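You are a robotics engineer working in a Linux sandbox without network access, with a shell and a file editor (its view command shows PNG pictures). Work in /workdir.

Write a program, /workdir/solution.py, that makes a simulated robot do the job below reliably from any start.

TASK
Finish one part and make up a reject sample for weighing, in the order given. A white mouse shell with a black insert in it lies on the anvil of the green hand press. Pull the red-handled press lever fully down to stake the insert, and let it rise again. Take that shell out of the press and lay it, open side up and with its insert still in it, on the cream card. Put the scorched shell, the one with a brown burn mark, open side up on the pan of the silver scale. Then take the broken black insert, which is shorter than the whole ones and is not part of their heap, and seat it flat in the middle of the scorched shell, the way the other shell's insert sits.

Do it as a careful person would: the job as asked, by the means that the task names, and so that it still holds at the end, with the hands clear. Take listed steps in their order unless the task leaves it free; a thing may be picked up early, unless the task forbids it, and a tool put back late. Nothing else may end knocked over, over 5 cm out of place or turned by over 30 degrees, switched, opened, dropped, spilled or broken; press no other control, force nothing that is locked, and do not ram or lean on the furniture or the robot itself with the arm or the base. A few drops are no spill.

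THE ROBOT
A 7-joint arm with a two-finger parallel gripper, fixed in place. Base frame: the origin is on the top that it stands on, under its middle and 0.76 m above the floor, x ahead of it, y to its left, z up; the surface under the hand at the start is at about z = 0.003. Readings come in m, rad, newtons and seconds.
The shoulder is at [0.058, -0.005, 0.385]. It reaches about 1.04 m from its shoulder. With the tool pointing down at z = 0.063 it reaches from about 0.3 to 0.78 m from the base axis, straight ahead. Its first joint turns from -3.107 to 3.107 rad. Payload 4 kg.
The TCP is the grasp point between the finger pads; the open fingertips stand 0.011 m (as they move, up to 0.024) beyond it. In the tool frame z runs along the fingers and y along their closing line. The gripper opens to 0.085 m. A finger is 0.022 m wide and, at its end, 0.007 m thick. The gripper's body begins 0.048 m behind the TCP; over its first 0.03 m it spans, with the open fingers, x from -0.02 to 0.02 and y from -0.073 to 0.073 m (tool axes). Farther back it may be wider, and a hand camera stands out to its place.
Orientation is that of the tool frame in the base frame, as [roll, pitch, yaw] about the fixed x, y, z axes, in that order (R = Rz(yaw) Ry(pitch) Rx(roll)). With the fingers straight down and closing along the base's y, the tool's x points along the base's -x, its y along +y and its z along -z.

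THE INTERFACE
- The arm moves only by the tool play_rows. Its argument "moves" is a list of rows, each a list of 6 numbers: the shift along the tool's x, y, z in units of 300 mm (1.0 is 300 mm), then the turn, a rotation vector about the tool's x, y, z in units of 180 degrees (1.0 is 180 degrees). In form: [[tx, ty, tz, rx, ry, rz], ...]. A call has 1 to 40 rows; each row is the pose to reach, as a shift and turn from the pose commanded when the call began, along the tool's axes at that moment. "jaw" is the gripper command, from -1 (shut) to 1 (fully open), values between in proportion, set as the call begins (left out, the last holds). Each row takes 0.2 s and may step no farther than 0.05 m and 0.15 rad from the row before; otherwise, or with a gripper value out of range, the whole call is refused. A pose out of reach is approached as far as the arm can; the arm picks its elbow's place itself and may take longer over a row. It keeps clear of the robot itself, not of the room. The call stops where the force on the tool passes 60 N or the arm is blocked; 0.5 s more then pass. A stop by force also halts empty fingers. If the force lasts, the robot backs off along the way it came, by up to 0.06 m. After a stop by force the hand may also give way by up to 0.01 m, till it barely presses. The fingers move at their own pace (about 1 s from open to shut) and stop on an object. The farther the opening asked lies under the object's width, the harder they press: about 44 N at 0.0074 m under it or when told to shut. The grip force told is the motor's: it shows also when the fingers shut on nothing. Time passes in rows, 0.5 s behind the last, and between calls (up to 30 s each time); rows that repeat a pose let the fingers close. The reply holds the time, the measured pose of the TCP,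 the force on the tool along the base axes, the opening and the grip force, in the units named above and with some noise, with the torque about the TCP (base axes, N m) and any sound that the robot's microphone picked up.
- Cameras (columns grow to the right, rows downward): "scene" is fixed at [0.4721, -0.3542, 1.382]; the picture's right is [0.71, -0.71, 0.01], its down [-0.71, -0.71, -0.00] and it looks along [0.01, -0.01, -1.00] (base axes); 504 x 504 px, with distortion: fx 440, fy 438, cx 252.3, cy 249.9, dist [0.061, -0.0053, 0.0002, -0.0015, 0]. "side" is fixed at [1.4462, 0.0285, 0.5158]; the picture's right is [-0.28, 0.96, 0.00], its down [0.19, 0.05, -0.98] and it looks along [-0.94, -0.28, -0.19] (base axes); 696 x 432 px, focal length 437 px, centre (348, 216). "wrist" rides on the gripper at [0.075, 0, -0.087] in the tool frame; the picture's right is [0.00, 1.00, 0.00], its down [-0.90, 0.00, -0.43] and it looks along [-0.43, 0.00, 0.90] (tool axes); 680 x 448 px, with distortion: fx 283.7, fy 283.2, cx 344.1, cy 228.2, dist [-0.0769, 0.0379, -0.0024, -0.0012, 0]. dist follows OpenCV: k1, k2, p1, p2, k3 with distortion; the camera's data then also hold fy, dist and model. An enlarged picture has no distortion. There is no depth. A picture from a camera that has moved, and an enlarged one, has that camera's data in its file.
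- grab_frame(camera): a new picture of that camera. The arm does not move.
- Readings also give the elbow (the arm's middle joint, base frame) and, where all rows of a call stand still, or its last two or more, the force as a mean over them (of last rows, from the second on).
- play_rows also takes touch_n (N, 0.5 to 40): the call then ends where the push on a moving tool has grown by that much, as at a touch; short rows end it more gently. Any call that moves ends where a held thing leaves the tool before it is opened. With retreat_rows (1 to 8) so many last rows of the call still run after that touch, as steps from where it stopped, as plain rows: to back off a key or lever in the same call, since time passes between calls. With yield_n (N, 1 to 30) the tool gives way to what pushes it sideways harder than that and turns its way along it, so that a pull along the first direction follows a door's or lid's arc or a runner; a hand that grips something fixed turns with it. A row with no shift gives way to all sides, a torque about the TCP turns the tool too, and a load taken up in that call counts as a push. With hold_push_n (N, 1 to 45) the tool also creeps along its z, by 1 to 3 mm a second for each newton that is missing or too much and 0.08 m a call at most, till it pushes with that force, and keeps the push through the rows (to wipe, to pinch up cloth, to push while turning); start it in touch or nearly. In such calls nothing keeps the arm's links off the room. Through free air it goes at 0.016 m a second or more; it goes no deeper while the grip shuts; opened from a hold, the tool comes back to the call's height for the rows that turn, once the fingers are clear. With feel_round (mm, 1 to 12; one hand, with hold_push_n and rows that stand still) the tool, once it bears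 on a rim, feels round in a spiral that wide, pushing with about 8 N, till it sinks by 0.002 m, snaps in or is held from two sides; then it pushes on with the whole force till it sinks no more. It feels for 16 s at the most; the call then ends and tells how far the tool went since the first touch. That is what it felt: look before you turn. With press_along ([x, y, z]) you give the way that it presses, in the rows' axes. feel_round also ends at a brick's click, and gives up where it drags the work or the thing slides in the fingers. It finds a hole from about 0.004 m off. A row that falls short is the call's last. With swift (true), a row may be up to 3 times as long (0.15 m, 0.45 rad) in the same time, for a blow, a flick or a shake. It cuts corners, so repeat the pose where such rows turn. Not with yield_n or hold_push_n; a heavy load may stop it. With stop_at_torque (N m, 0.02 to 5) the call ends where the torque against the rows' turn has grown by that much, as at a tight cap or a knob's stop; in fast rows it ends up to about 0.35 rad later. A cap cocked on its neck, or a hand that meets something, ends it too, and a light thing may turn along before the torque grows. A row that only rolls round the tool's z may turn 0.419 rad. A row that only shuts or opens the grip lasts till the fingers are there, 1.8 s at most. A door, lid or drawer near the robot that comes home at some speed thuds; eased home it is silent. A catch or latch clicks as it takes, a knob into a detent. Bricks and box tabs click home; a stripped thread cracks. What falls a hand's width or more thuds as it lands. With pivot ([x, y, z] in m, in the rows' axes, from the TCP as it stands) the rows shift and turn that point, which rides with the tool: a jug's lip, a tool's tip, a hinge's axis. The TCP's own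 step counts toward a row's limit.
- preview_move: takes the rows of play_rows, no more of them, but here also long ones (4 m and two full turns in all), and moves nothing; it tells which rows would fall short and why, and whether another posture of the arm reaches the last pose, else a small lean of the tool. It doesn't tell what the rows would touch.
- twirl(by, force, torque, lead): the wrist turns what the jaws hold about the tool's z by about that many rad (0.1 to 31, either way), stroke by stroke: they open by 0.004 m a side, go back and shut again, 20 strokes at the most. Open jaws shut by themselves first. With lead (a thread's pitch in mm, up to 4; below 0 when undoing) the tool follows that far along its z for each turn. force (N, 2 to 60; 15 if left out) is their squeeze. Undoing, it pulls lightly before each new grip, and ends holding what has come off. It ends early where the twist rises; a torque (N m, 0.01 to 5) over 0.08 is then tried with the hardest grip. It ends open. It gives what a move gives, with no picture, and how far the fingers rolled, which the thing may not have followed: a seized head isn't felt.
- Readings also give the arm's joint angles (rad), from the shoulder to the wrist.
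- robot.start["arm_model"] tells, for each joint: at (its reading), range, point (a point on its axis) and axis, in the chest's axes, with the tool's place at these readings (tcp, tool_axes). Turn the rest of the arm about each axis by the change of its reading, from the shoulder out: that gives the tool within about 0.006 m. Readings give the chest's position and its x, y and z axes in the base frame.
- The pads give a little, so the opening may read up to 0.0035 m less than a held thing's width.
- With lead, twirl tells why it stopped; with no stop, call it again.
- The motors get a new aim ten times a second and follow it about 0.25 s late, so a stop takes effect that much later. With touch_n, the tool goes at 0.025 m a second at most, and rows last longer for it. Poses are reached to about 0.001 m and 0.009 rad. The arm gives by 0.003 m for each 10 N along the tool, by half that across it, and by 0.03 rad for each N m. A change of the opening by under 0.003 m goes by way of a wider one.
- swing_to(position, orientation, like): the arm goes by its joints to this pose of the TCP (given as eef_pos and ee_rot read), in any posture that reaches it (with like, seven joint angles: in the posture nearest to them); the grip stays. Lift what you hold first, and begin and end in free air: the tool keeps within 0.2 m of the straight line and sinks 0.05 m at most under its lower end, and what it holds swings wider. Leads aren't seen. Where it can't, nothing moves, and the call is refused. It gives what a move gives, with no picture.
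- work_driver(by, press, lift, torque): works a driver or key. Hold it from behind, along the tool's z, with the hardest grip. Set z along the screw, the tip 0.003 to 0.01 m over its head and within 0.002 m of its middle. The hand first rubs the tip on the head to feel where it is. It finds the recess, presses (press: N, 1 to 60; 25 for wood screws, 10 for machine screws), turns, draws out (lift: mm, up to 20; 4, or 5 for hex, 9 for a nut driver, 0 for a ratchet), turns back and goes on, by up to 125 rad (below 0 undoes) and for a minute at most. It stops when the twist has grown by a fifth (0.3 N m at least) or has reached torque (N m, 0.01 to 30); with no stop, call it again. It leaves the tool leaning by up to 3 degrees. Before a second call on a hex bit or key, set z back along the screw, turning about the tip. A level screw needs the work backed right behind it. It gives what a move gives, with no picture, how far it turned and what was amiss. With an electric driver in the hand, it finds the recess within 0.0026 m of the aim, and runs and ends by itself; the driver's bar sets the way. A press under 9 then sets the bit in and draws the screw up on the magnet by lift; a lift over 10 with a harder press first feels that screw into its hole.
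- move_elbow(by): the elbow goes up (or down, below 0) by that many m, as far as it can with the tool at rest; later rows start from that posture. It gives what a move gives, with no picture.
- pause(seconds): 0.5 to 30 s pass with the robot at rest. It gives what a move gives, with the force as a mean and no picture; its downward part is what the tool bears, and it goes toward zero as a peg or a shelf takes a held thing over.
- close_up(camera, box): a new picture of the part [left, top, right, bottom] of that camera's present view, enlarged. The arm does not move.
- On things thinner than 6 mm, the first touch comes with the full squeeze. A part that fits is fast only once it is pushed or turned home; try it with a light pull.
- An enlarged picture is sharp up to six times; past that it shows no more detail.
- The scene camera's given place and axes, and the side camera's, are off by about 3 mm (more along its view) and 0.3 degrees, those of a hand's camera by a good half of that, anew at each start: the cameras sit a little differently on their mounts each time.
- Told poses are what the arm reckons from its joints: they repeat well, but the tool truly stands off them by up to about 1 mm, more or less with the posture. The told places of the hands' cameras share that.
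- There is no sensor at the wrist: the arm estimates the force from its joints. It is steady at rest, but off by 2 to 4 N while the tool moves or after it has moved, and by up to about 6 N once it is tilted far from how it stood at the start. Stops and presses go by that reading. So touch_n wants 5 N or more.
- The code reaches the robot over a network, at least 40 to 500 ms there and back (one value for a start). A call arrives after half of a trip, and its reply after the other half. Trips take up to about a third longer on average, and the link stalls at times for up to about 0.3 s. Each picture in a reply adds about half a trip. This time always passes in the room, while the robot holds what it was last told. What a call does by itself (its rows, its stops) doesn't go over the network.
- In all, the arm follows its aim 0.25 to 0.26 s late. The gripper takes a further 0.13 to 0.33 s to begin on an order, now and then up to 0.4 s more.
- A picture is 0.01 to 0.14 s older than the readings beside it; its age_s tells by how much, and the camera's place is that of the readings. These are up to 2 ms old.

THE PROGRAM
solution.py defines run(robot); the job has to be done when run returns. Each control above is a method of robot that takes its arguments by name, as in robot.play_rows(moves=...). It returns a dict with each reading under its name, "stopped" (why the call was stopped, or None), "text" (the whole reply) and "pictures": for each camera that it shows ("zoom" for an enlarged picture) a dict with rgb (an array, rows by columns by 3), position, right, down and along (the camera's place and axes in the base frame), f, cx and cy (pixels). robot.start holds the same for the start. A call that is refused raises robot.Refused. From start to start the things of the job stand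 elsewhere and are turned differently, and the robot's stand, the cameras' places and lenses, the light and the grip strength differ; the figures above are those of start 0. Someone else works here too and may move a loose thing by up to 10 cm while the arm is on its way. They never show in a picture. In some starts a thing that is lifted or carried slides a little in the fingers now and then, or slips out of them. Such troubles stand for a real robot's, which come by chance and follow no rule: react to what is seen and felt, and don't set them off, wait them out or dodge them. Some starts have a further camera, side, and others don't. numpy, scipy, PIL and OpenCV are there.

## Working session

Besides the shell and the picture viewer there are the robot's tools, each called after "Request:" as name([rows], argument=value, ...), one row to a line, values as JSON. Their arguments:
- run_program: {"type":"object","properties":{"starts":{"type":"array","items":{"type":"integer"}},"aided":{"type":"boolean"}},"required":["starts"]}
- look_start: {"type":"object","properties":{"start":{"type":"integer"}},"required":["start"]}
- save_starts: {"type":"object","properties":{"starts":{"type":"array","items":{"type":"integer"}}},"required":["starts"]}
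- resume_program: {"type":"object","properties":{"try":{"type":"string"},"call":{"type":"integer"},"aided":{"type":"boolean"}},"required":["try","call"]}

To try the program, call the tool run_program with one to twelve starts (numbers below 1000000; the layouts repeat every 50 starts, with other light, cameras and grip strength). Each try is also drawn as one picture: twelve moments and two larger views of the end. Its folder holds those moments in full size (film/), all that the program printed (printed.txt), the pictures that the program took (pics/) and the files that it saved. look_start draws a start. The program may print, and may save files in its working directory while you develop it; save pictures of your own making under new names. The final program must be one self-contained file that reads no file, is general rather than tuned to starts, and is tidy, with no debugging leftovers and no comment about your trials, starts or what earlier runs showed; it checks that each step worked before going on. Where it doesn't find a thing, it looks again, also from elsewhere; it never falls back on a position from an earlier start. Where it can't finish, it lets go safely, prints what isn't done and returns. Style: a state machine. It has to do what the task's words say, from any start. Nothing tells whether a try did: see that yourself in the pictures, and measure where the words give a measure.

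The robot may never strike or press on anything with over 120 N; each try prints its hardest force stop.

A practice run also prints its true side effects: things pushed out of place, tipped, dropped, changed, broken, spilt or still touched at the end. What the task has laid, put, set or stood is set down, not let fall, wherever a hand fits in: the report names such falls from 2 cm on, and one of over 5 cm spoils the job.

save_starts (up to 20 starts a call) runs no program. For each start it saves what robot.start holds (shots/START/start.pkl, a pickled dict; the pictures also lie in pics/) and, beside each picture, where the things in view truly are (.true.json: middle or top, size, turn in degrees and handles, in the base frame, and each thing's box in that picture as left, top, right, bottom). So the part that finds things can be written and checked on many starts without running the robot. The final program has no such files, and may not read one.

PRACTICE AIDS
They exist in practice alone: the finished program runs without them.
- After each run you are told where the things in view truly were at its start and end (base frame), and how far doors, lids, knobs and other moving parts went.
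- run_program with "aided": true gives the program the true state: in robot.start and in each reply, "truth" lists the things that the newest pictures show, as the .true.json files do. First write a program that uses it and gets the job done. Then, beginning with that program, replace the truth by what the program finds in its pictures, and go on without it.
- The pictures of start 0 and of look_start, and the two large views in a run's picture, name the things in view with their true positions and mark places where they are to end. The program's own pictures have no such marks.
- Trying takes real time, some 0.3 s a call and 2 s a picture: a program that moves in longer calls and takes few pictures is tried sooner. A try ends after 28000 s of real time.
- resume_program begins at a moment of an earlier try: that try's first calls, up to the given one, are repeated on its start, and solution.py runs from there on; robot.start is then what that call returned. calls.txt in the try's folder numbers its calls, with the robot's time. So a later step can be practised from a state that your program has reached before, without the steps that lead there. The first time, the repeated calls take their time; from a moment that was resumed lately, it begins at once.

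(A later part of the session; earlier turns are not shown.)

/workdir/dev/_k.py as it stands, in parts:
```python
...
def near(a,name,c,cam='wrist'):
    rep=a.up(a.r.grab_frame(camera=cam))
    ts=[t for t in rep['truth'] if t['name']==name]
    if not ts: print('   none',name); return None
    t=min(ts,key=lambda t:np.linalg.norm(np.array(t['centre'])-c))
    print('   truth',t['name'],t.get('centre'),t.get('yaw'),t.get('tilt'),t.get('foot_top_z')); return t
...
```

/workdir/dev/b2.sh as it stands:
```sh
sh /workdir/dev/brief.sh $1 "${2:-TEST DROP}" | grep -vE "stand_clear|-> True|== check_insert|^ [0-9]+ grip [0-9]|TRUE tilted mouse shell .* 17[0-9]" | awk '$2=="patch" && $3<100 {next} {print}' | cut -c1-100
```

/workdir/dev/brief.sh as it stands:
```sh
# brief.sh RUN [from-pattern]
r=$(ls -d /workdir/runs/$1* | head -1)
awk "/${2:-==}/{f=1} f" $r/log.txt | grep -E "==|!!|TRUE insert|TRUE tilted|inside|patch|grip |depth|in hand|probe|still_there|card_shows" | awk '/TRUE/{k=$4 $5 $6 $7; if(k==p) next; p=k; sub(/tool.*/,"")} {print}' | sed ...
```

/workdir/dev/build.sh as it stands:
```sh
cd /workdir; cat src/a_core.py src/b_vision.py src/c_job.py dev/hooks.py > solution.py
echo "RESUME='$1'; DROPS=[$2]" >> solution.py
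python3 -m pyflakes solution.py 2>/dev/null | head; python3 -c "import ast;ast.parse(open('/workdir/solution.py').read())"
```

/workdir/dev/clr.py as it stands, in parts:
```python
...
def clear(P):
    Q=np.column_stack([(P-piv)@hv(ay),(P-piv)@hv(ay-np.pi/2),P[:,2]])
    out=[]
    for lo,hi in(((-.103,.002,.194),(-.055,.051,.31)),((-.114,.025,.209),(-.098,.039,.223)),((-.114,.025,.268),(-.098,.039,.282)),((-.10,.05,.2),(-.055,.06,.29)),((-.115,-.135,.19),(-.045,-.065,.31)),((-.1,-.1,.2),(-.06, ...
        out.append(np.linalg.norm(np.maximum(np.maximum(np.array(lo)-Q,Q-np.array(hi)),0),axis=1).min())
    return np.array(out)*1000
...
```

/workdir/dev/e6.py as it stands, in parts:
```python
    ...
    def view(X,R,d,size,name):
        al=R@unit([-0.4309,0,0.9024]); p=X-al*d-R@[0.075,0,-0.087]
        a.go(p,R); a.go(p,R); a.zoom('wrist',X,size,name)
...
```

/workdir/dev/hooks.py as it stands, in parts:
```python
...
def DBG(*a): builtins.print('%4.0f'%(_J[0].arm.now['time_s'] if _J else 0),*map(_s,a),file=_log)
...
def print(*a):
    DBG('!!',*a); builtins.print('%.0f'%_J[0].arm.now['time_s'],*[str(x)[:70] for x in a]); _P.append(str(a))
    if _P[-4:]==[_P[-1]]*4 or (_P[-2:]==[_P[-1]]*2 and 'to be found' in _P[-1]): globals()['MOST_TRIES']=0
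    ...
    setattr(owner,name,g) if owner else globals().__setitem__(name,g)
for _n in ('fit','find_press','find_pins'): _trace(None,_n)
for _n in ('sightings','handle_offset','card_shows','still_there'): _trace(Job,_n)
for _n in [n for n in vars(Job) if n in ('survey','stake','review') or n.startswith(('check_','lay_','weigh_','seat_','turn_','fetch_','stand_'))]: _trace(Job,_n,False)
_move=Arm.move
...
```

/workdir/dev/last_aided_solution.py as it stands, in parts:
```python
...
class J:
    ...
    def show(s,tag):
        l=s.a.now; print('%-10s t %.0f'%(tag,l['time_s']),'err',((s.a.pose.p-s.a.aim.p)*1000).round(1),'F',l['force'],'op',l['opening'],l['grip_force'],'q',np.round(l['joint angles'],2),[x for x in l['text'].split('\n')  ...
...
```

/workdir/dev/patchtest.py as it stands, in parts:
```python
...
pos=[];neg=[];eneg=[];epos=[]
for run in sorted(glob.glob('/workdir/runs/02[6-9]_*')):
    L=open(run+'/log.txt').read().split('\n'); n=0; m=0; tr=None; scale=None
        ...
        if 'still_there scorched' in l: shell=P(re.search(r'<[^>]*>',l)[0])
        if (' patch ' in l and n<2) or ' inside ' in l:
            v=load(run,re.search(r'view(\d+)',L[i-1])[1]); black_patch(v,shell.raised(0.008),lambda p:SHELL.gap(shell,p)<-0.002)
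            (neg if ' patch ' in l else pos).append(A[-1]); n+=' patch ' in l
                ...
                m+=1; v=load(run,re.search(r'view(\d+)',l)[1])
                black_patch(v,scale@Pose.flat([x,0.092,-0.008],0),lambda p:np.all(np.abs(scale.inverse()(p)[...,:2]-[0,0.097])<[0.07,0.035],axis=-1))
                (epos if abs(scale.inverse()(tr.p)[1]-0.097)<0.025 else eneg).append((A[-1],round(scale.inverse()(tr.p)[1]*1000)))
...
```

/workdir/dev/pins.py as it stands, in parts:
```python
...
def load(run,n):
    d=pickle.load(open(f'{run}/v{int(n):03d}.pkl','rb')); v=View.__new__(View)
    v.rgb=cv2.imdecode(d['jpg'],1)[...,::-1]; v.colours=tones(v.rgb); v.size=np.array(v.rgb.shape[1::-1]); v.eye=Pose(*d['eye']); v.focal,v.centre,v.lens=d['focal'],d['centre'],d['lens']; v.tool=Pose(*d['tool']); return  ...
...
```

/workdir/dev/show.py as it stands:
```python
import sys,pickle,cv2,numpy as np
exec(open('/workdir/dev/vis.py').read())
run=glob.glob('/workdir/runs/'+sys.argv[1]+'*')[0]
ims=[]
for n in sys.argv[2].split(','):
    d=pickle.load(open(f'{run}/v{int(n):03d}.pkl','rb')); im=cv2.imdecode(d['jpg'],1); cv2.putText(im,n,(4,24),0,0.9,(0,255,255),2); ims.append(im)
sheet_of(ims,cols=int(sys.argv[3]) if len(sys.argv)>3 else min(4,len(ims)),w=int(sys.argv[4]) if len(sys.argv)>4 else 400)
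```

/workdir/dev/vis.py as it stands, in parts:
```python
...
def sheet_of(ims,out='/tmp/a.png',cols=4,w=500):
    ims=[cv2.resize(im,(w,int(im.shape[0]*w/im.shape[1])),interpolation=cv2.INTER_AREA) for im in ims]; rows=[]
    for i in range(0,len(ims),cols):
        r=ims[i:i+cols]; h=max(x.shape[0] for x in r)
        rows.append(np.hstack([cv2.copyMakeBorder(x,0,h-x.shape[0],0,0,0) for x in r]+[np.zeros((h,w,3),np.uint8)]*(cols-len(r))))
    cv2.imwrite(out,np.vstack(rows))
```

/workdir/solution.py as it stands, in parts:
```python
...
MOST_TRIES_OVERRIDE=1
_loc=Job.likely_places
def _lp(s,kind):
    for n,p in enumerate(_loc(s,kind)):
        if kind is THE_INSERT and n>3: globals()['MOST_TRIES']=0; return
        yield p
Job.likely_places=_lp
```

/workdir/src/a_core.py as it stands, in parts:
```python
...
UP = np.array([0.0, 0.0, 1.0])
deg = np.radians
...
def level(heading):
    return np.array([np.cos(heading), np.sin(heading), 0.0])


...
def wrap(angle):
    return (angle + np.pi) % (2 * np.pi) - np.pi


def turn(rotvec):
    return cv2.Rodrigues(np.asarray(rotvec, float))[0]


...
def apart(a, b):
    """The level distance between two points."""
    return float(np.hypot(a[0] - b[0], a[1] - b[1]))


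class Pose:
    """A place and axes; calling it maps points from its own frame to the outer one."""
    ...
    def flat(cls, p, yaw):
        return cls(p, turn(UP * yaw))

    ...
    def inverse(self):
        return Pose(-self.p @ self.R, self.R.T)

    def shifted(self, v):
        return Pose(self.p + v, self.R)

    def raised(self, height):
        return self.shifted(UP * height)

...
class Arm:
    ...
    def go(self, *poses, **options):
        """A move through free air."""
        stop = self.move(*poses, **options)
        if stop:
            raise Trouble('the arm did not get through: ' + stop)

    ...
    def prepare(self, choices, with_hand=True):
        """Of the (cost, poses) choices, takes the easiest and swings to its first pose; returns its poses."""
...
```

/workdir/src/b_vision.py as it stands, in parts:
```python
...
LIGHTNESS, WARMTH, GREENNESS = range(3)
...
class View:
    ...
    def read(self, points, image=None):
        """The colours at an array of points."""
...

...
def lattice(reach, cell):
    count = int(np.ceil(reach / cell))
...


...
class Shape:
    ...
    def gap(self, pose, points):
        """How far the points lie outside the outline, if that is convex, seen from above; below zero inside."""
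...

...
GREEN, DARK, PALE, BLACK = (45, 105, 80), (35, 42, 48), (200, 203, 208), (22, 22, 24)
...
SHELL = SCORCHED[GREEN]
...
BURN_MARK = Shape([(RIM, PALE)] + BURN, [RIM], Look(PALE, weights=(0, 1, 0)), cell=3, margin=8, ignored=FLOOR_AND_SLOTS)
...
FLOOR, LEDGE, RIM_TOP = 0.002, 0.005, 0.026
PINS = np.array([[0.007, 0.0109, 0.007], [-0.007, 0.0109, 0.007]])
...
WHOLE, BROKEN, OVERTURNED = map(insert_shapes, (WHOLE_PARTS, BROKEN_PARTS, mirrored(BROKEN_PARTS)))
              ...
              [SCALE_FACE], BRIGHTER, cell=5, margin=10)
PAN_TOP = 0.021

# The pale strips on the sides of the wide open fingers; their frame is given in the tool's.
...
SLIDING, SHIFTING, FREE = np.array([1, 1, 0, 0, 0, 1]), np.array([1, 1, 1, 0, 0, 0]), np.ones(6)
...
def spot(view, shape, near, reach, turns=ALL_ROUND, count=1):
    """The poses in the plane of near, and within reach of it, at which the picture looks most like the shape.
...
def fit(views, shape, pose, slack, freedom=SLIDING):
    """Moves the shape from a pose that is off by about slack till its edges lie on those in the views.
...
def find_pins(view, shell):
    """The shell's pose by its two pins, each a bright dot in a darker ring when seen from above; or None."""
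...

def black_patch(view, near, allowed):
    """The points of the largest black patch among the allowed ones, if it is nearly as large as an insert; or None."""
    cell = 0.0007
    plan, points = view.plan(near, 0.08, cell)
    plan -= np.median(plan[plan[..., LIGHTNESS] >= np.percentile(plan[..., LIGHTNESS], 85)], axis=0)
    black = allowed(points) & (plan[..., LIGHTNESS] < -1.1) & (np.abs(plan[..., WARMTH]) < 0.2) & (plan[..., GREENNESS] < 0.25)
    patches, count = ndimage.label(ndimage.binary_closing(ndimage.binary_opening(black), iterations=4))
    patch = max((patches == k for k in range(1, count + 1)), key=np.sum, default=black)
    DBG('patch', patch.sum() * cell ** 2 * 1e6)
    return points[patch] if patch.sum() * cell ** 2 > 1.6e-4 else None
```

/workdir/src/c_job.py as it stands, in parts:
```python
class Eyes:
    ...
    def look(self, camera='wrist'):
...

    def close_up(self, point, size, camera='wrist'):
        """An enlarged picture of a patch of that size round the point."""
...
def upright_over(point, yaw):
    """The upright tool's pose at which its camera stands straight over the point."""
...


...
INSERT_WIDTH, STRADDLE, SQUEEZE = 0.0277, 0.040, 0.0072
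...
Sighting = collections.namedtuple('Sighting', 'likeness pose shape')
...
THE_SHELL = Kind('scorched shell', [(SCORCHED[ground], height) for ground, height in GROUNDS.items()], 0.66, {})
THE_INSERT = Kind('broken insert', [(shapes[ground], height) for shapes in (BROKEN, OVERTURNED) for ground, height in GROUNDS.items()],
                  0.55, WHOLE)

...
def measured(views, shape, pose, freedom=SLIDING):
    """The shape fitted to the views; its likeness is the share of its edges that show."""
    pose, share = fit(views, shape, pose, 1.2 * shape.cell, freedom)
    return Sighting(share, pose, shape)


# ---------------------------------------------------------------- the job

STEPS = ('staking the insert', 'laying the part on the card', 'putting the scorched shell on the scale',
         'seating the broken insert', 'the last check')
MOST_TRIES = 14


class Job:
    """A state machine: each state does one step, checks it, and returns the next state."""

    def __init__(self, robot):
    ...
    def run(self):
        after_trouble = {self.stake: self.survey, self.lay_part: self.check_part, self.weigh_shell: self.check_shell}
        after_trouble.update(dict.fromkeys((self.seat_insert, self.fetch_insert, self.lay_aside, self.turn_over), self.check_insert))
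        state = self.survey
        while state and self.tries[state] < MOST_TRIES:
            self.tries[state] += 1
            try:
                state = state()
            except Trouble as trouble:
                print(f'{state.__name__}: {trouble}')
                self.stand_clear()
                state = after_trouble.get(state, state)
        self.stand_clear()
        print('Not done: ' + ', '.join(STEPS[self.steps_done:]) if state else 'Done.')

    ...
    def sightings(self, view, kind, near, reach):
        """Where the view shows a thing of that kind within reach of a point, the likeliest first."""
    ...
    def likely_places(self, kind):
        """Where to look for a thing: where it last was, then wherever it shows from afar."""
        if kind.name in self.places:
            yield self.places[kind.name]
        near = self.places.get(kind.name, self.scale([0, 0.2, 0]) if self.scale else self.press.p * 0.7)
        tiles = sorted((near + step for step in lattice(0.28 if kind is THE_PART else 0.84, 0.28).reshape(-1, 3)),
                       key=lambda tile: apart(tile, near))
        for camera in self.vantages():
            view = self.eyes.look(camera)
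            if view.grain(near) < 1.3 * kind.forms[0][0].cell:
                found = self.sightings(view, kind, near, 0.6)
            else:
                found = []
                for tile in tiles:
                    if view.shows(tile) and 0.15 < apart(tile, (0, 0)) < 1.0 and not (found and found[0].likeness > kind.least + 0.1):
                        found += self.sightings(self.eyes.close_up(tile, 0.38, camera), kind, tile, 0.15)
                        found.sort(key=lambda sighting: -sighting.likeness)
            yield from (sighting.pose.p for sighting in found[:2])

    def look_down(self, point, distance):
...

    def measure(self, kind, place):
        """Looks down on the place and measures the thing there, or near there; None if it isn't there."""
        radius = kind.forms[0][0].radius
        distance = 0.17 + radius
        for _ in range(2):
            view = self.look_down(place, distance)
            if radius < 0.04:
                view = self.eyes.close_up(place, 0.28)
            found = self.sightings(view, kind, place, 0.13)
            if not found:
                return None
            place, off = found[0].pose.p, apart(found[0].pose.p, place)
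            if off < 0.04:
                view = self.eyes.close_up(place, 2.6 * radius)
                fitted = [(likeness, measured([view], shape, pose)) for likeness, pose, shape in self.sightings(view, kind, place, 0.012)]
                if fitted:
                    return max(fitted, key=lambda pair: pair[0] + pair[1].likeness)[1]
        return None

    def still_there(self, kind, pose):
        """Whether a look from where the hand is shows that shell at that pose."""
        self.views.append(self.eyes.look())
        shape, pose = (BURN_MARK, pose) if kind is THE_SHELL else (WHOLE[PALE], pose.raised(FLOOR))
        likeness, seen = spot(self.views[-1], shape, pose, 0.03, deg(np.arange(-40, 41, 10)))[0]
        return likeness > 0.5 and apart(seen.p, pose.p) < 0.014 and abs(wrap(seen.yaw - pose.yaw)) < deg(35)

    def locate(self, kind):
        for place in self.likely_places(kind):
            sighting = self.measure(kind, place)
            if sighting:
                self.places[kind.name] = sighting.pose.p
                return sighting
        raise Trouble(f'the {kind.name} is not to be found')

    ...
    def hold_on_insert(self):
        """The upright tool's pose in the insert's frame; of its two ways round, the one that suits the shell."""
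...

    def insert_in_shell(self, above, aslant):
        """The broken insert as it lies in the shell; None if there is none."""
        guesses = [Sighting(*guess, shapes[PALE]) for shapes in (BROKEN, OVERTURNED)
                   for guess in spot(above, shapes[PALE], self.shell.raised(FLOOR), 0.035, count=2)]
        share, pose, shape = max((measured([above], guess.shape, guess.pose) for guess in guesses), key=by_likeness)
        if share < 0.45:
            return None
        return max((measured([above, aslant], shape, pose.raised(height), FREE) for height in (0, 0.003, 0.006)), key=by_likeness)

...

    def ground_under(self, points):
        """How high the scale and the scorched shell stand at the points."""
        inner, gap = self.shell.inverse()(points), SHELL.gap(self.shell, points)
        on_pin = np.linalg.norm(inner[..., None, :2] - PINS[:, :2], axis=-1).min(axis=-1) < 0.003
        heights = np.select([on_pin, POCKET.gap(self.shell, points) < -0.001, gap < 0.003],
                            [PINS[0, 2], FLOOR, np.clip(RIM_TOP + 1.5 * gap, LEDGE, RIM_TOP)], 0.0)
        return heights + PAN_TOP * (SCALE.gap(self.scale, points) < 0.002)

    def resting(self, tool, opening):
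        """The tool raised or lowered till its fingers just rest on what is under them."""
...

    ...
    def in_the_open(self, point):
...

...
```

```bash
cd /workdir && python3 - <<'E'
s=open('dev/patchtest.py').read()
s=s.replace("black_patch(v,scale@Pose.flat([x,0.092,-0.008],0),lambda p:np.all(np.abs(scale.inverse()(p)[...,:2]-[0,0.097])<[0.07,0.035],axis=-1))",
"""near=scale@Pose.flat([x,0.097,-0.008],0); o=black_patch(v,near,lambda p:np.all(np.abs(near.inverse()(p)[...,:2])<[0.04,0.032],axis=-1))
                if o is not None or abs(scale.inverse()(tr.p)[1]-0.097)<0.025:
                    im=np.ascontiguousarray(v.read(near(lattice(0.06,0.0004)),np.float32(v.rgb))[...,::-1].astype(np.uint8))
                    for q in ([] if o is None else near.inverse()(o)[::3]): im[int(q[1]/0.0004+150),int(q[0]/0.0004+150)]=(0,0,255)
                    ims.append(im)""")
s=s.replace("pos=[];","ims=[];pos=[];")+"sheet_of(ims,cols=6,w=240)\n"
open('dev/patchtest.py','w').write(s)
E
python3 dev/patchtest.py | tail -2
```

```text
edge pos [(228, 113), (265, 113), (387, 87), (690, 80), (683, 81), (691, 103), (751, 103)]
edge neg [(204, 141), (266, 66), (357, 61), (400, 128), (431, 164), (459, 132), (565, 124), (820, 160), (866, 124), (906, 124)]
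```

View /tmp/a.png

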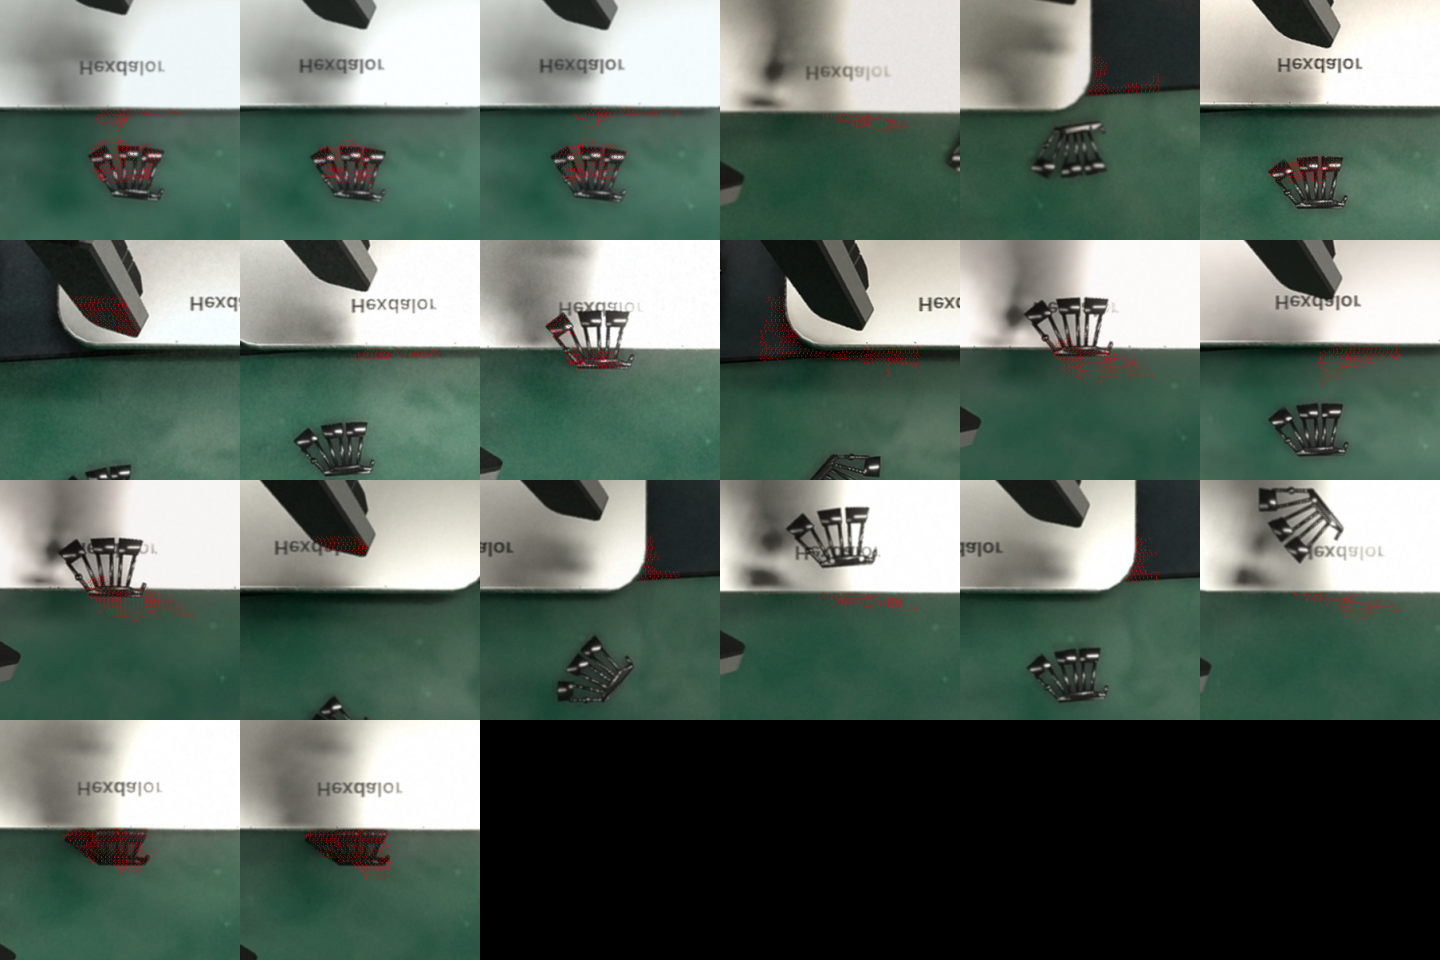

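```bash
cd /workdir && python3 - <<'E'
s=open('src/b_vision.py').read(); o=open('dev/src_v2/b_vision.py').read()
open('src/b_vision.py','w').write(s[:s.index("def black_patch(")]+o[o.index("def black_patch("):])
E
python3 - <<'E'
import sys; sys.argv=sys.argv[:1]
exec(open('/workdir/dev/pins.py').read())
scale=Pose.flat([0.529,-0.334,0.021],deg(-45))
run='/workdir/runs/029_start8'
vs=[int(re.search(r'view(\d+)',l)[1]) for l in open(run+'/log.txt') if 'sightings' in l and '[0.6003, -0.2637, 0.0] 0.13' in l]
for n in vs[:2]:
  v=load(run,n)
  for a in (0,35,50,65):
    for nm,S in (('B',BROKEN),('O',OVERTURNED)):
      out=[]
      for g in (GREEN,PALE):
        pl=scale@Pose([0,0.092+0.0105/np.tan(deg(a or 60)),-0.0105],turn([-deg(a),0,0]))
        s,p=spot(v,S[g],pl,0.04)[0]; q,sh=fit([v],S[g],p,0.00156); q2,sh2=fit([v],S[g],p,0.00156,FREE)
        out.append('%.2f %.2f %.2f %s t%.0f'%(s,sh,sh2,np.round(scale.inverse()(q2.p)*1000),np.degrees(np.arccos(q2.R[2,2]))))
      print(n,a,nm,*out,sep=' | ')
print(scale.inverse()([0.6005,-0.2625,0.013]))
E
```

```text
20 | 0 | B | 0.39 0.08 0.10 [-27.  86.  -5.] t13 | 0.49 0.34 0.35 [ -1.  97. -12.] t27
20 | 0 | O | 0.40 0.10 0.10 [-30.  80.  -9.] t6 | 0.50 0.26 0.37 [ -5.  97. -20.] t22
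20 | 35 | B | 0.38 0.06 0.06 [-44.  82.  16.] t31 | 0.50 0.32 0.38 [-3. 93. -5.] t64
20 | 35 | O | 0.40 0.10 0.10 [-28.  81.  13.] t31 | 0.52 0.37 0.36 [-3. 96. -2.] t35
20 | 50 | B | 0.38 0.05 0.08 [-20.  85.  14.] t49 | 0.61 0.75 0.82 [ 1. 97. -4.] t58
20 | 50 | O | 0.39 0.10 0.11 [-28.  83.  12.] t51 | 0.53 0.50 0.53 [ 1. 98. -9.] t54
20 | 65 | B | 0.37 0.03 0.01 [-40.  87.  22.] t96 | 0.54 0.73 0.84 [  1.  97. -12.] t56
20 | 65 | O | 0.37 0.11 0.12 [-26.  85.  17.] t69 | 0.50 0.39 0.41 [-10.  95.  -4.] t62
208 | 0 | B | 0.39 0.08 0.09 [-26.  85.  -8.] t8 | 0.49 0.30 0.32 [-1. 98. -6.] t6
208 | 0 | O | 0.40 0.09 0.09 [-24.  82.  -3.] t24 | 0.50 0.31 0.37 [ -3.  98. -13.] t32
208 | 35 | B | 0.38 0.07 0.08 [-25.  84.  10.] t36 | 0.50 0.27 0.31 [ -1. 100.  -5.] t38
208 | 35 | O | 0.40 0.06 0.09 [-27.  82.  10.] t30 | 0.52 0.36 0.37 [-4. 96. -1.] t36
208 | 50 | B | 0.38 0.07 0.07 [-43.  84.  13.] t58 | 0.60 0.74 0.81 [  1.  97. -11.] t56
208 | 50 | O | 0.39 0.10 0.09 [-26.  84.  14.] t57 | 0.52 0.52 0.59 [ 1. 98. -5.] t57
208 | 65 | B | 0.37 0.04 0.07 [-39.  85.  23.] t67 | 0.54 0.71 0.81 [ 1. 97. -8.] t57
208 | 65 | O | 0.37 0.07 0.10 [-27.  88.  13.] t72 | 0.51 0.59 0.65 [ -9.  98. -16.] t57
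[ 0.          0.10111627 -0.008     ]
```

```bash
cd /workdir && python3 - <<'E'
p='src/c_job.py'; s=open(p).read()
def sub(a,b):
    global s
    assert s.count(a)==1,(s.count(a),a); s=s.replace(a,b)
def cut(a,b,new):
    global s
    i=s.index(a); j=s.index(b,i); s=s[:i]+new+s[j:]
sub('''    return Sighting(share, pose, shape)
''','''    return Sighting(share, pose, shape)


def insert_near(planes, above, aslant):
    """The broken insert as it lies near one of the planes, either side up and tilted any way; None if it isn't there."""
    share, pose, shape = max((measured([above], shapes[PALE], guess) for shapes in (BROKEN, OVERTURNED) for plane in planes
                              for _, guess in spot(above, shapes[PALE], plane, 0.035, count=2)), key=by_likeness)
    if share < 0.45:
        return None
    sight = (above.eye.p - pose.p) / (above.eye.p - pose.p)[2]
    return max((measured([above, aslant], shape, pose.shifted(sight * height), FREE) for height in (-0.003, 0, 0.003, 0.006)),
               key=by_likeness)
''')
cut("    def insert_in_shell(","    def ground_under(",'''    def two_looks(self, point, heading):
        """Close views of the point, from straight above and aslant."""
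        _, over = self.arm.prepare([(0, [upright_over(point + level(heading) * beyond, heading) for beyond in (0.06, 0)])])
        self.views.append(self.eyes.look())
        aslant = self.eyes.close_up(point, 0.11)
        self.arm.go(over)
        return self.eyes.close_up(point, 0.13), aslant

    def check_insert(self):
        self.views.clear()
        above, aslant = self.two_looks(self.shell.p, (self.shell @ self.hold_on_insert()).yaw)
        if not shows_shell(self.views[-1], THE_SHELL, self.shell):
            return self.check_shell
        seat = self.shell.raised(FLOOR)
        inside = insert_near([seat], above, aslant)
        if inside:
            lie = seat.inverse() @ inside.pose
            DBG('inside', inside.likeness, inside.shape is BROKEN[PALE], lie)
            if (inside.shape is BROKEN[PALE] and apart(lie.p, (0, 0)) < 0.004 and abs(lie.yaw) < deg(10) and lie.p[2] < 0.0017
                    and lie.R[2, 2] > np.cos(deg(6))):
                self.steps_done = 4
                return self.review
            self.outline = inside.pose(inside.shape.points)
            return self.fetch_insert
        self.outline = black_patch(above, self.shell.raised(0.008), lambda points: SHELL.gap(self.shell, points) < -0.002)
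        if self.outline is not None:
            return self.fetch_insert
        pins = find_pins(self.eyes.close_up(self.shell(PINS.mean(axis=0)), 0.035), self.shell)
        if pins is None:
            print('the pins do not show')
            return self.check_shell
        self.shell = pins
        return self.find_insert

    def insert_at_edge(self, place):
        """The insert, if it juts over the scale's back edge near that place or leans against it."""
        along, back, _ = self.scale.inverse()(place)
        if abs(along) > 0.1 or abs(back - SCALE_BACK) > 0.04:
            return None
        edge = self.scale @ Pose.flat([np.clip(along, -0.06, 0.06), SCALE_BACK, 0], 0)
        planes = [edge] + [edge @ Pose([0, 0.006, -PAN_TOP / 2], turn([-deg(lean), 0, 0])) for lean in (40, 55, 68)]
        found = insert_near(planes, *self.two_looks(planes[-1].p, self.scale.yaw))
        DBG('at edge', found)
        return found if found and found.likeness > 0.6 else None

    def find_insert(self):
        last = self.places.get(THE_INSERT.name)
        found = None if last is None else self.measure(THE_INSERT, last) or self.insert_at_edge(last)
        self.insert = _, insert, shape = found or self.locate(THE_INSERT)
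        self.outline = insert(shape.points)
        if shape in OVERTURNED.values():
            return self.turn_over if self.in_the_open(insert.p) else self.fetch_insert
        tool = insert @ self.hold_on_insert()
        free = np.allclose(insert.R[2], UP) and self.resting(tool, STRADDLE).p[2] < tool.p[2] + 0.001
        return self.seat_insert if free else self.fetch_insert

''')
cut("    def still_there(","    def locate(",'''    def still_there(self, kind, shell):
        self.views.append(self.eyes.look())
        return shows_shell(self.views[-1], kind, shell)

''')
sub('''def insert_near(''','''def shows_shell(view, kind, shell):
    """Whether the view shows the shell of that kind at that pose."""
    shape, pose = (BURN_MARK, shell) if kind is THE_SHELL else (WHOLE[PALE], shell.raised(FLOOR))
    likeness, seen = spot(view, shape, pose, 0.03, deg(np.arange(-40, 41, 10)))[0]
    return likeness > 0.5 and apart(seen.p, pose.p) < 0.014 and abs(wrap(seen.yaw - pose.yaw)) < deg(35)


def insert_near(''')
cut("        for _ in range(2):\n            view = self.look_down(place, distance)","    def still_there(",'''        for _ in range(2):
            view = self.look_down(place, distance)
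            if kind is THE_INSERT:
                view = self.eyes.close_up(place, 0.28)
            found = next((sighting for sighting in self.sightings(view, kind, place, 0.13) if kind is not THE_INSERT
                          or measured([view], sighting.shape, sighting.pose).likeness > 0.52), None)
            if not found:
                return None
            place, off = found.pose.p, apart(found.pose.p, place)
            if off < 0.04:
                view = self.eyes.close_up(place, 2.6 * radius)
                fitted = [(likeness, measured([view], shape, pose)) for likeness, pose, shape in self.sightings(view, kind, place, 0.012)]
                if fitted:
                    self.places[kind.name] = place
                    return max(fitted, key=lambda pair: pair[0] + pair[1].likeness)[1]
        return None

''')
sub('''            if sighting:
                self.places[kind.name] = sighting.pose.p
                return sighting''','''            if sighting:
                return sighting''')
sub("(self.seat_insert, self.fetch_insert, self.lay_aside, self.turn_over)","(self.find_insert, self.seat_insert, self.fetch_insert, self.lay_aside, self.turn_over)")
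open(p,'w').write(s)
p='src/b_vision.py'; s=open(p).read()
sub("PAN_TOP = 0.021\n","PAN_TOP, SCALE_BACK = 0.021, 0.092\n")
open(p,'w').write(s)
p='dev/hooks.py'; s=open(p).read()
sub("for _n in ('fit','find_press','find_pins')","for _n in ('fit','find_press','find_pins','shows_shell')")
sub("'fetch_','stand_'","'fetch_','stand_','find_'")
s+='''
_loc=Job.likely_places
def _lp(s,kind):
    t0=s.arm.now['time_s']
    for p in _loc(s,kind):
        if s.arm.now['time_s']-t0>200: DBG('!! long search'); globals()['MOST_TRIES']=0; return
        yield p
Job.likely_places=_lp
'''
open(p,'w').write(s)
E
sed -i 's/|inside|/|inside|at edge|shows_shell|/' dev/brief.sh; sed -i 's/== check_insert|/== check_insert|== find_insert|/' dev/b2.sh; sh dev/build.sh 021_start8 "('i',100),('i',104),('i',108),('i',96),('i',102,52,0,80)"
```

```text
(no output)
```

Request:
resume_program(try="021_start8", call=78, aided=true)

```text
start 8: the program ran to its end; ended at 904 s after 402 calls; force stops 0; side effects: none; picture: runs/030_start8/film.png
truly, at the start (base frame, m): press lever middle [0.642, -0.661, 0.364], turned to -0.0 degrees (shut 0.0, open 110.0); mouse shell middle [0.572, -0.63, 0.129], turned -49.0 degrees; batch card middle [0.389, -0.488, 0.003], turned -45.0 degrees; scorched mouse shell middle [0.665, -0.212, 0.014], turned -45.0 degrees; bench scale pan top [0.529, -0.334, 0.021], turned -45.0 degrees; broken button insert middle [0.561, -0.13, 0.002], turned 86.0 degrees; mouse shell seat top [0.665, -0.212, 0.002], turned -45.0 degrees
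truly, at the end (base frame, m): press lever middle [0.642, -0.661, 0.364], turned to -0.0 degrees (shut 0.0, open 110.0); mouse shell middle [0.39, -0.488, 0.018], turned -45.0 degrees; batch card middle [0.389, -0.488, 0.003], turned -45.0 degrees; scorched mouse shell middle [0.528, -0.335, 0.035], turned -44.0 degrees; bench scale pan top [0.528, -0.334, 0.021], turned -45.0 degrees; broken button insert middle [0.589, -0.25, 0.012], turned -53.0 degrees; mouse shell seat top [0.528, -0.335, 0.023], turned -44.0 degrees
truly, parts that move: press lever turns from 0 (shut) to 110 (open) degrees: -0 at the start, -0 to -0 on the way, -0 at the end; bench scale tare button slides from 0 (shut) to 2 (open) mm: -0 at the start, -0 to -0 on the way, -0 at the end
233 seat_insert: TEST DROP i 100 []
362 seat_insert: the fingers did not get the insert
419 seat_insert: TEST DROP i 104 []
893 find_insert: the broken insert is not to be found
904 Not done: seating the broken insert, the last check
```

```bash
cd /workdir && sh dev/b2.sh 030_start8 | head -70
```

```text
 233 !! seat_insert: TEST DROP i 100 []
 241 TRUE insert <602.5 -266.5 13.0 y-45.0 t0.0> 58 
 274 at edge (0.66 <603.1 -269.5 12.7 y-45.3 t57.5> BROKENp)
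 274 == fetch_insert
 297 grip chosen 1.079
 302 depth -0.6282
 305 == lay_aside
 323 TRUE insert <641.5 -226.4 2.0 y-44.0 t0.0> 0 
 343 == seat_insert
 359 depth 0.5583
 362 !! seat_insert: the fingers did not get the insert
 370 TRUE insert <657.8 -286.0 2.0 y-53.0 t0.0> 0 
 396 == seat_insert
 411 depth 0.6583
 419 !! seat_insert: TEST DROP i 104 []
 427 TRUE insert <592.8 -255.0 12.0 y-53.0 t0.0> 58 
 460 at edge None
 893 !! long search
 893 !! find_insert: the broken insert is not to be found
 904 !! Not done: seating the broken insert, the last check
```

```bash
cd /workdir && grep -B34 "at edge None" runs/030_start8/log.txt | grep -E "fit" | cut -c10-130 | sort -t'>' -k4 | awk '{print $2,$3,$(NF-5),$(NF-4),$(NF-3),$(NF-2),$(NF-1),$NF}' | sort -k8 -r | head -5; a=$(grep -B1 "at edge" runs/030_start8/log.txt | grep -oE "view[0-9]+" | tr -d a-z | tr '\n' ' '); echo $a; set -- $a; python3 dev/show.py 030_start8 $1,$2,$3,$(($3-1)) 4 360
```

```text
[view52] BROKENp [<596.5 -260.7 7.6 y-47.2 t40.0> 0.4296]
[view52] BROKENp [<587.4 -250.3 4.1 y99.0 t55.0> 0.4049]
[view52] OVERTURNEDp [<591.7 -254.1 6.5 y131.0 t40.0> 0.4014]
[view52] OVERTURNEDp [<589.1 -256.3 8.5 y24.9 t55.0> 0.3768]
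[view52] BROKENp [<580.3 -253.3 17.2 y-156.0 t68.0> 0.3451]
23 22 52
```

View /tmp/a.png

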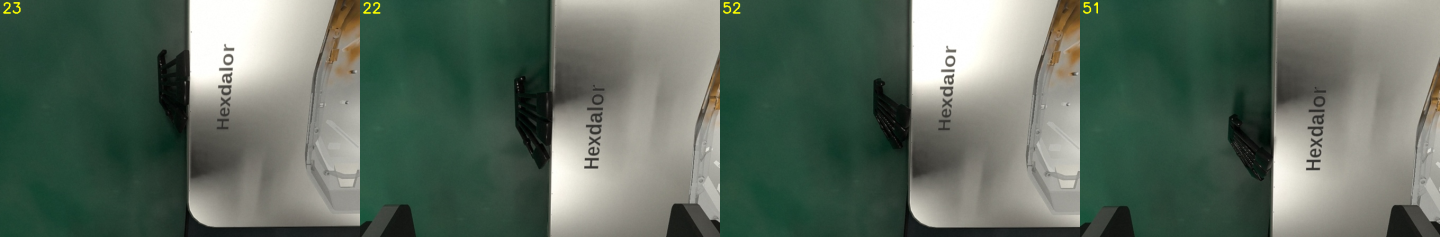

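```bash
cd /workdir && python3 - <<'E'
p='src/b_vision.py'; s=open(p).read()
def sub(a,b):
    global s
    assert s.count(a)==1,(s.count(a),a); s=s.replace(a,b)
def cut(a,b,new):
    global s
    i=s.index(a); j=s.index(b,i); s=s[:i]+new+s[j:]
s=s[:s.index("def black_patch(")]+'''def black_patch(view, near, allowed, ground):
    """The points of the largest black patch among the allowed ones, if it is nearly as large as an insert; or None."""
    cell = 0.0005
    plan, points = view.plan(near, 0.07, cell)
    region = allowed(points)
    plan = plan - np.median(plan[region & (plan[..., LIGHTNESS] > np.median(plan[region][:, LIGHTNESS]))], axis=0)
    lightness, warmth, greenness = np.moveaxis(plan, -1, 0)
    if ground == GREEN:
        black = region & (lightness < -0.3) & (greenness < -0.15)
    else:
        black = region & (lightness < -0.6) & (np.abs(warmth) < 0.15) & (greenness < 0.2)
    patches, count = ndimage.label(ndimage.binary_closing(ndimage.binary_opening(black), iterations=5))
    patch = max((patches == k for k in range(1, count + 1)), key=np.sum, default=black)
    DBG('patch', patch.sum() * cell ** 2 * 1e6)
    return points[patch] if patch.sum() * cell ** 2 > 2e-4 else None
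'''
open(p,'w').write(s)
p='src/c_job.py'; s=open(p).read()
cut("def insert_near(","# ---------------------------------------------------------------- the job",'''def insert_in(shell, above, aslant):
    """The broken insert as it lies in the shell, either side up and tilted any way; None if it doesn't show."""
    share, pose, shape = max((measured([above], shapes[PALE], guess) for shapes in (BROKEN, OVERTURNED)
                              for _, guess in spot(above, shapes[PALE], shell.raised(FLOOR), 0.035, count=2)), key=by_likeness)
    if share < 0.45:
        return None
    return max((measured([above, aslant], shape, pose.raised(height), FREE) for height in (0, 0.003, 0.006)), key=by_likeness)


''')
cut("    def two_looks(","            DBG('inside'",'''    def check_insert(self):
        self.views.clear()
        heading = (self.shell @ self.hold_on_insert()).yaw
        _, over = self.arm.prepare([(0, [upright_over(self.shell.p + level(heading) * beyond, heading) for beyond in (0.06, 0)])])
        if not self.still_there(THE_SHELL, self.shell):
            return self.check_shell
        aslant = self.eyes.close_up(self.shell.p, 0.11)
        self.arm.go(over)
        above = self.eyes.close_up(self.shell.p, 0.13)
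        inside = insert_in(self.shell, above, aslant)
        if inside:
            lie = self.shell.raised(FLOOR).inverse() @ inside.pose
''')
sub("SHELL.gap(self.shell, points) < -0.002)","SHELL.gap(self.shell, points) < -0.002, PALE)")
cut("    def insert_at_edge(","    def ground_under(",'''    def leaning_insert(self, place):
        """The insert's outline, if it leans against the scale's back near that place."""
        along, back, _ = self.scale.inverse()(place)
        if abs(along) > 0.1 or abs(back - SCALE_BACK) > 0.04:
            return None
        strip = self.scale @ Pose.flat([np.clip(along, -0.05, 0.05), SCALE_BACK + 0.016, -PAN_TOP / 2], 0)
        self.look_down(strip.p, 0.2)
        return black_patch(self.eyes.close_up(strip.p, 0.12), strip,
                           lambda points: np.all(np.abs(strip.inverse()(points)[..., :2]) < (0.04, 0.015), axis=-1), GREEN)

    def find_insert(self):
        last = self.places.get(THE_INSERT.name)
        self.insert = None if last is None else self.measure(THE_INSERT, last)
        if last is not None and not self.insert:
            self.outline = self.leaning_insert(last)
            if self.outline is not None:
                return self.fetch_insert
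        self.insert = _, insert, shape = self.insert or self.locate(THE_INSERT)
        self.outline = insert(shape.points)
        if shape in OVERTURNED.values():
            return self.turn_over if self.in_the_open(insert.p) else self.fetch_insert
        tool = insert @ self.hold_on_insert()
        return self.seat_insert if self.resting(tool, STRADDLE).p[2] < tool.p[2] + 0.001 else self.fetch_insert

''')
cut("def shows_shell(","def insert_in(","")
sub('''    def still_there(self, kind, shell):
        self.views.append(self.eyes.look())
        return shows_shell(self.views[-1], kind, shell)
''','''    def still_there(self, kind, shell):
        """Whether a look from where the hand is shows the shell of that kind at that pose."""
        self.views.append(self.eyes.look())
        shape, pose = (BURN_MARK, shell) if kind is THE_SHELL else (WHOLE[PALE], shell.raised(FLOOR))
        likeness, seen = spot(self.views[-1], shape, pose, 0.03, deg(np.arange(-40, 41, 10)))[0]
        return likeness > 0.5 and apart(seen.p, pose.p) < 0.014 and abs(wrap(seen.yaw - pose.yaw)) < deg(35)
''')
sub("                  0.55, WHOLE)","                  0.48, WHOLE)")
sub("not (found and found[0].likeness > kind.least + 0.1)","not (found and found[0].likeness > 0.65)")
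open(p,'w').write(s)
p='dev/hooks.py'; s=open(p).read()
sub(",'shows_shell')",")")
open(p,'w').write(s)
s=open('dev/patchtest.py').read()
s=s.replace("<-0.002)","<-0.002,PALE)").replace("[x,0.097,-0.008]","[np.clip(x,-0.05,0.05),0.108,-0.0105]").replace("[0.04,0.032],axis=-1))","[0.04,0.015],axis=-1),GREEN)").replace("glob.glob('/workdir/runs/02[6-9]_*')","glob.glob('/workdir/runs/02[6-9]_*')+glob.glob('/workdir/runs/030_*')").replace("if (' patch ' in l and n<2) or ' inside ' in l:","if 0:").replace("m<3","m<4")
open('dev/patchtest.py','w').write(s)
E
python3 dev/patchtest.py | tail -2
```

```text
edge pos [(0, 113), (88, 113), (72, 87), (31, 80), (30, 81), (89, 85), (59, 103), (85, 103), (94, 102), (73, 103)]
edge neg [(14, 124), (15, 154), (16, 164), (21, 131), (22, 132), (25, 127), (60, 124), (66, 124), (74, 124), (83, 128)]
```

View /tmp/a.png

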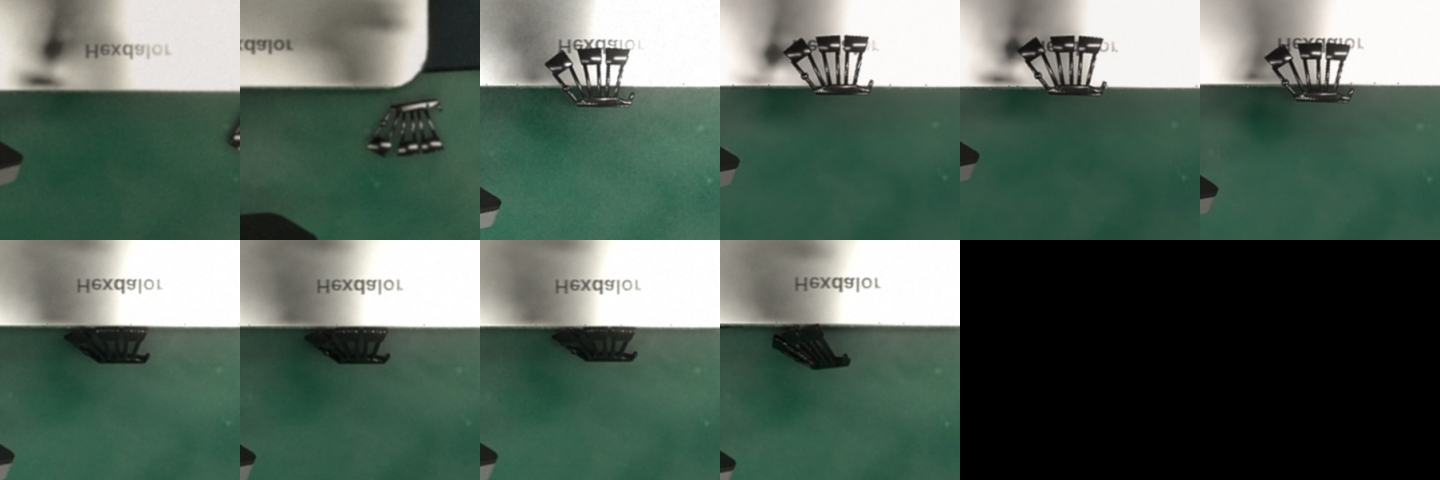

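```bash
cd /workdir && for rule in "lightness + greenness < -0.45" "lightness + greenness < -0.55" "lightness < -0.4" "lightness + 0.5*greenness < -0.5"; do sed "s/^A=\[\]/A=[]; exec(open('\/workdir\/src\/b_vision.py').read().split('def find_pins')[1].split('\\\\n\\\\n\\\\n')[1].replace('(lightness < -0.3) \& (greenness < -0.15)','($rule)'))/" dev/patchtest.py > /tmp/pt.py; echo "$rule"; python3 /tmp/pt.py | tail -2; done
```

```text
lightness + greenness < -0.45
edge pos [(0, 113), (228, 113), (282, 87), (50, 80), (55, 81), (175, 85), (635, 103), (652, 103), (609, 102), (545, 103)]
edge neg [(314, 124), (318, 146), (319, 160), (337, 160), (340, 124), (341, 124), (342, 124), (348, 127), (434, 159), (500, 163)]
lightness + greenness < -0.55
edge pos [(0, 113), (106, 113), (202, 87), (43, 80), (45, 81), (123, 85), (583, 103), (582, 103), (552, 102), (516, 103)]
edge neg [(226, 146), (239, 164), (280, 124), (296, 160), (299, 127), (309, 124), (310, 124), (313, 124), (363, 159), (391, 163)]
lightness < -0.4
edge pos [(13, 113), (101, 113), (621, 87), (107, 80), (66, 81), (387, 85), (840, 103), (840, 103), (850, 102), (738, 103)]
edge neg [(336, 124), (337, 124), (342, 124), (547, 159), (550, 146), (589, 160), (596, 164), (675, 163), (714, 160), (774, 127)]
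lightness + 0.5*greenness < -0.5
edge pos [(0, 113), (97, 113), (270, 87), (38, 80), (44, 81), (114, 85), (610, 103), (621, 103), (568, 102), (529, 103)]
edge neg [(290, 124), (310, 124), (314, 124), (317, 124), (332, 160), (366, 146), (431, 159), (463, 127), (470, 160), (528, 163)]
```

View /tmp/a.png

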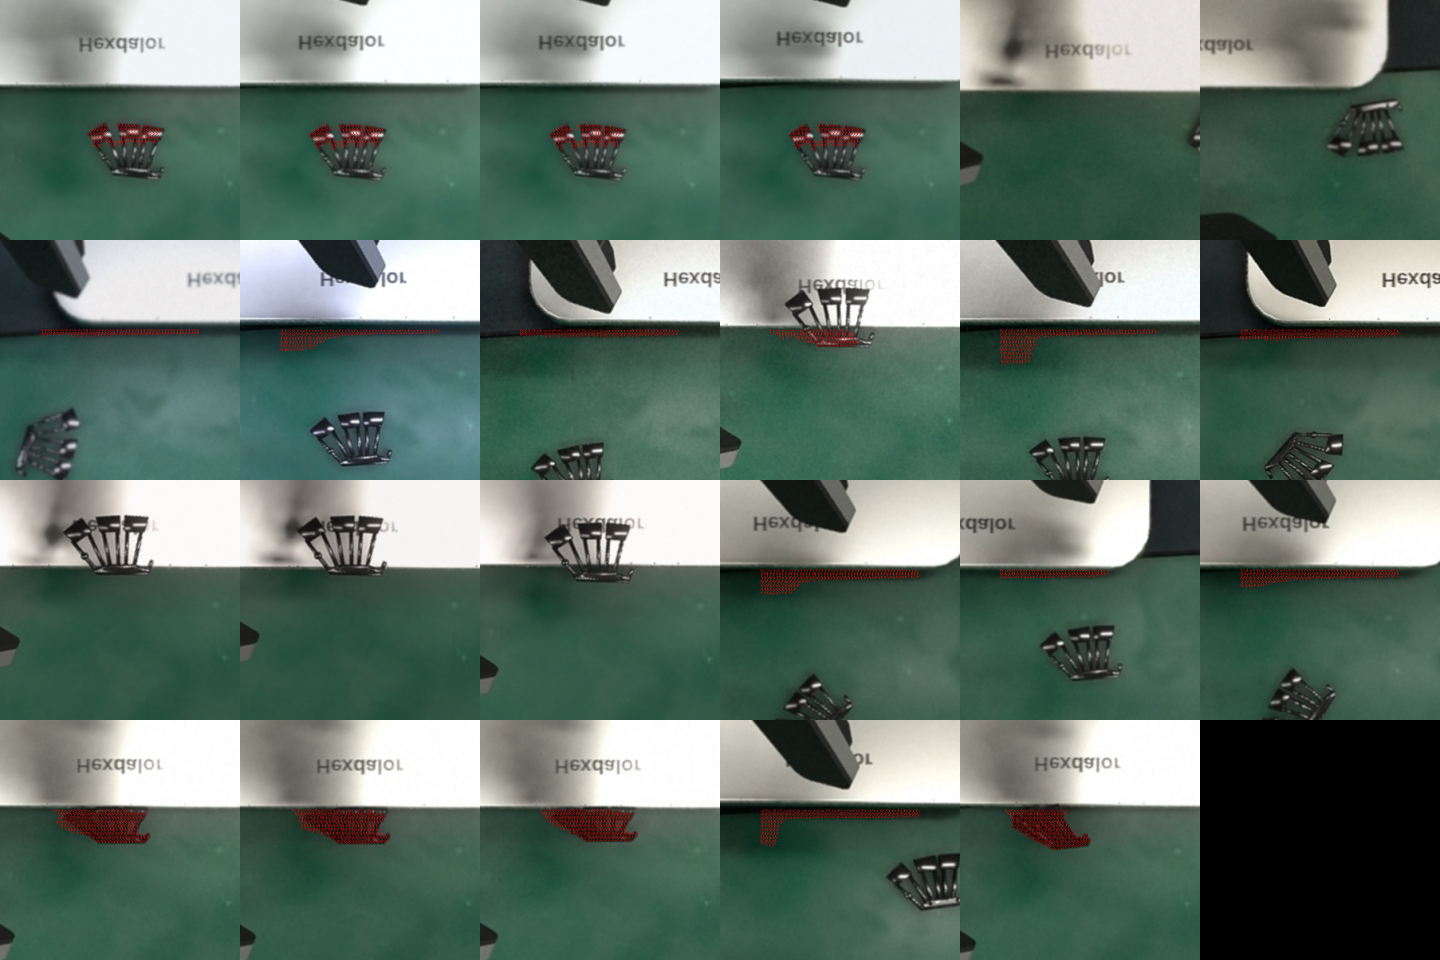

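```bash
cd /workdir && python3 - <<'E'
p='src/b_vision.py'; s=open(p).read()
def sub(a,b):
    global s
    assert s.count(a)==1,(s.count(a),a); s=s.replace(a,b)
sub("(lightness < -0.3) & (greenness < -0.15)","(lightness + greenness < -0.55)")
sub("ndimage.label(ndimage.binary_closing(ndimage.binary_opening(black), iterations=5))","ndimage.label(ndimage.binary_opening(ndimage.binary_closing(ndimage.binary_opening(black), iterations=5), iterations=4))")
open(p,'w').write(s)
p='src/c_job.py'; s=open(p).read()
sub("SCALE_BACK + 0.016, -PAN_TOP / 2], 0)\n        self.look_down(strip.p, 0.2)","SCALE_BACK + 0.017, -PAN_TOP / 2], 0)\n        self.look_down(strip([0, -0.015, 0]), 0.2)")
open(p,'w').write(s)
E
python3 dev/patchtest.py | tail -2; sh dev/build.sh 021_start8 "('i',104),('i',108),('i',96),('i',102,52,0,80),('i',106,52,0,-50)"
```

```text
edge pos [(0, 113), (94, 113), (188, 87), (49, 80), (53, 81), (95, 85), (569, 103), (566, 103), (539, 102), (506, 103)]
edge neg [(153, 128), (182, 124), (200, 124), (204, 124), (207, 124), (210, 133), (220, 154), (240, 164), (276, 159), (345, 163)]
```

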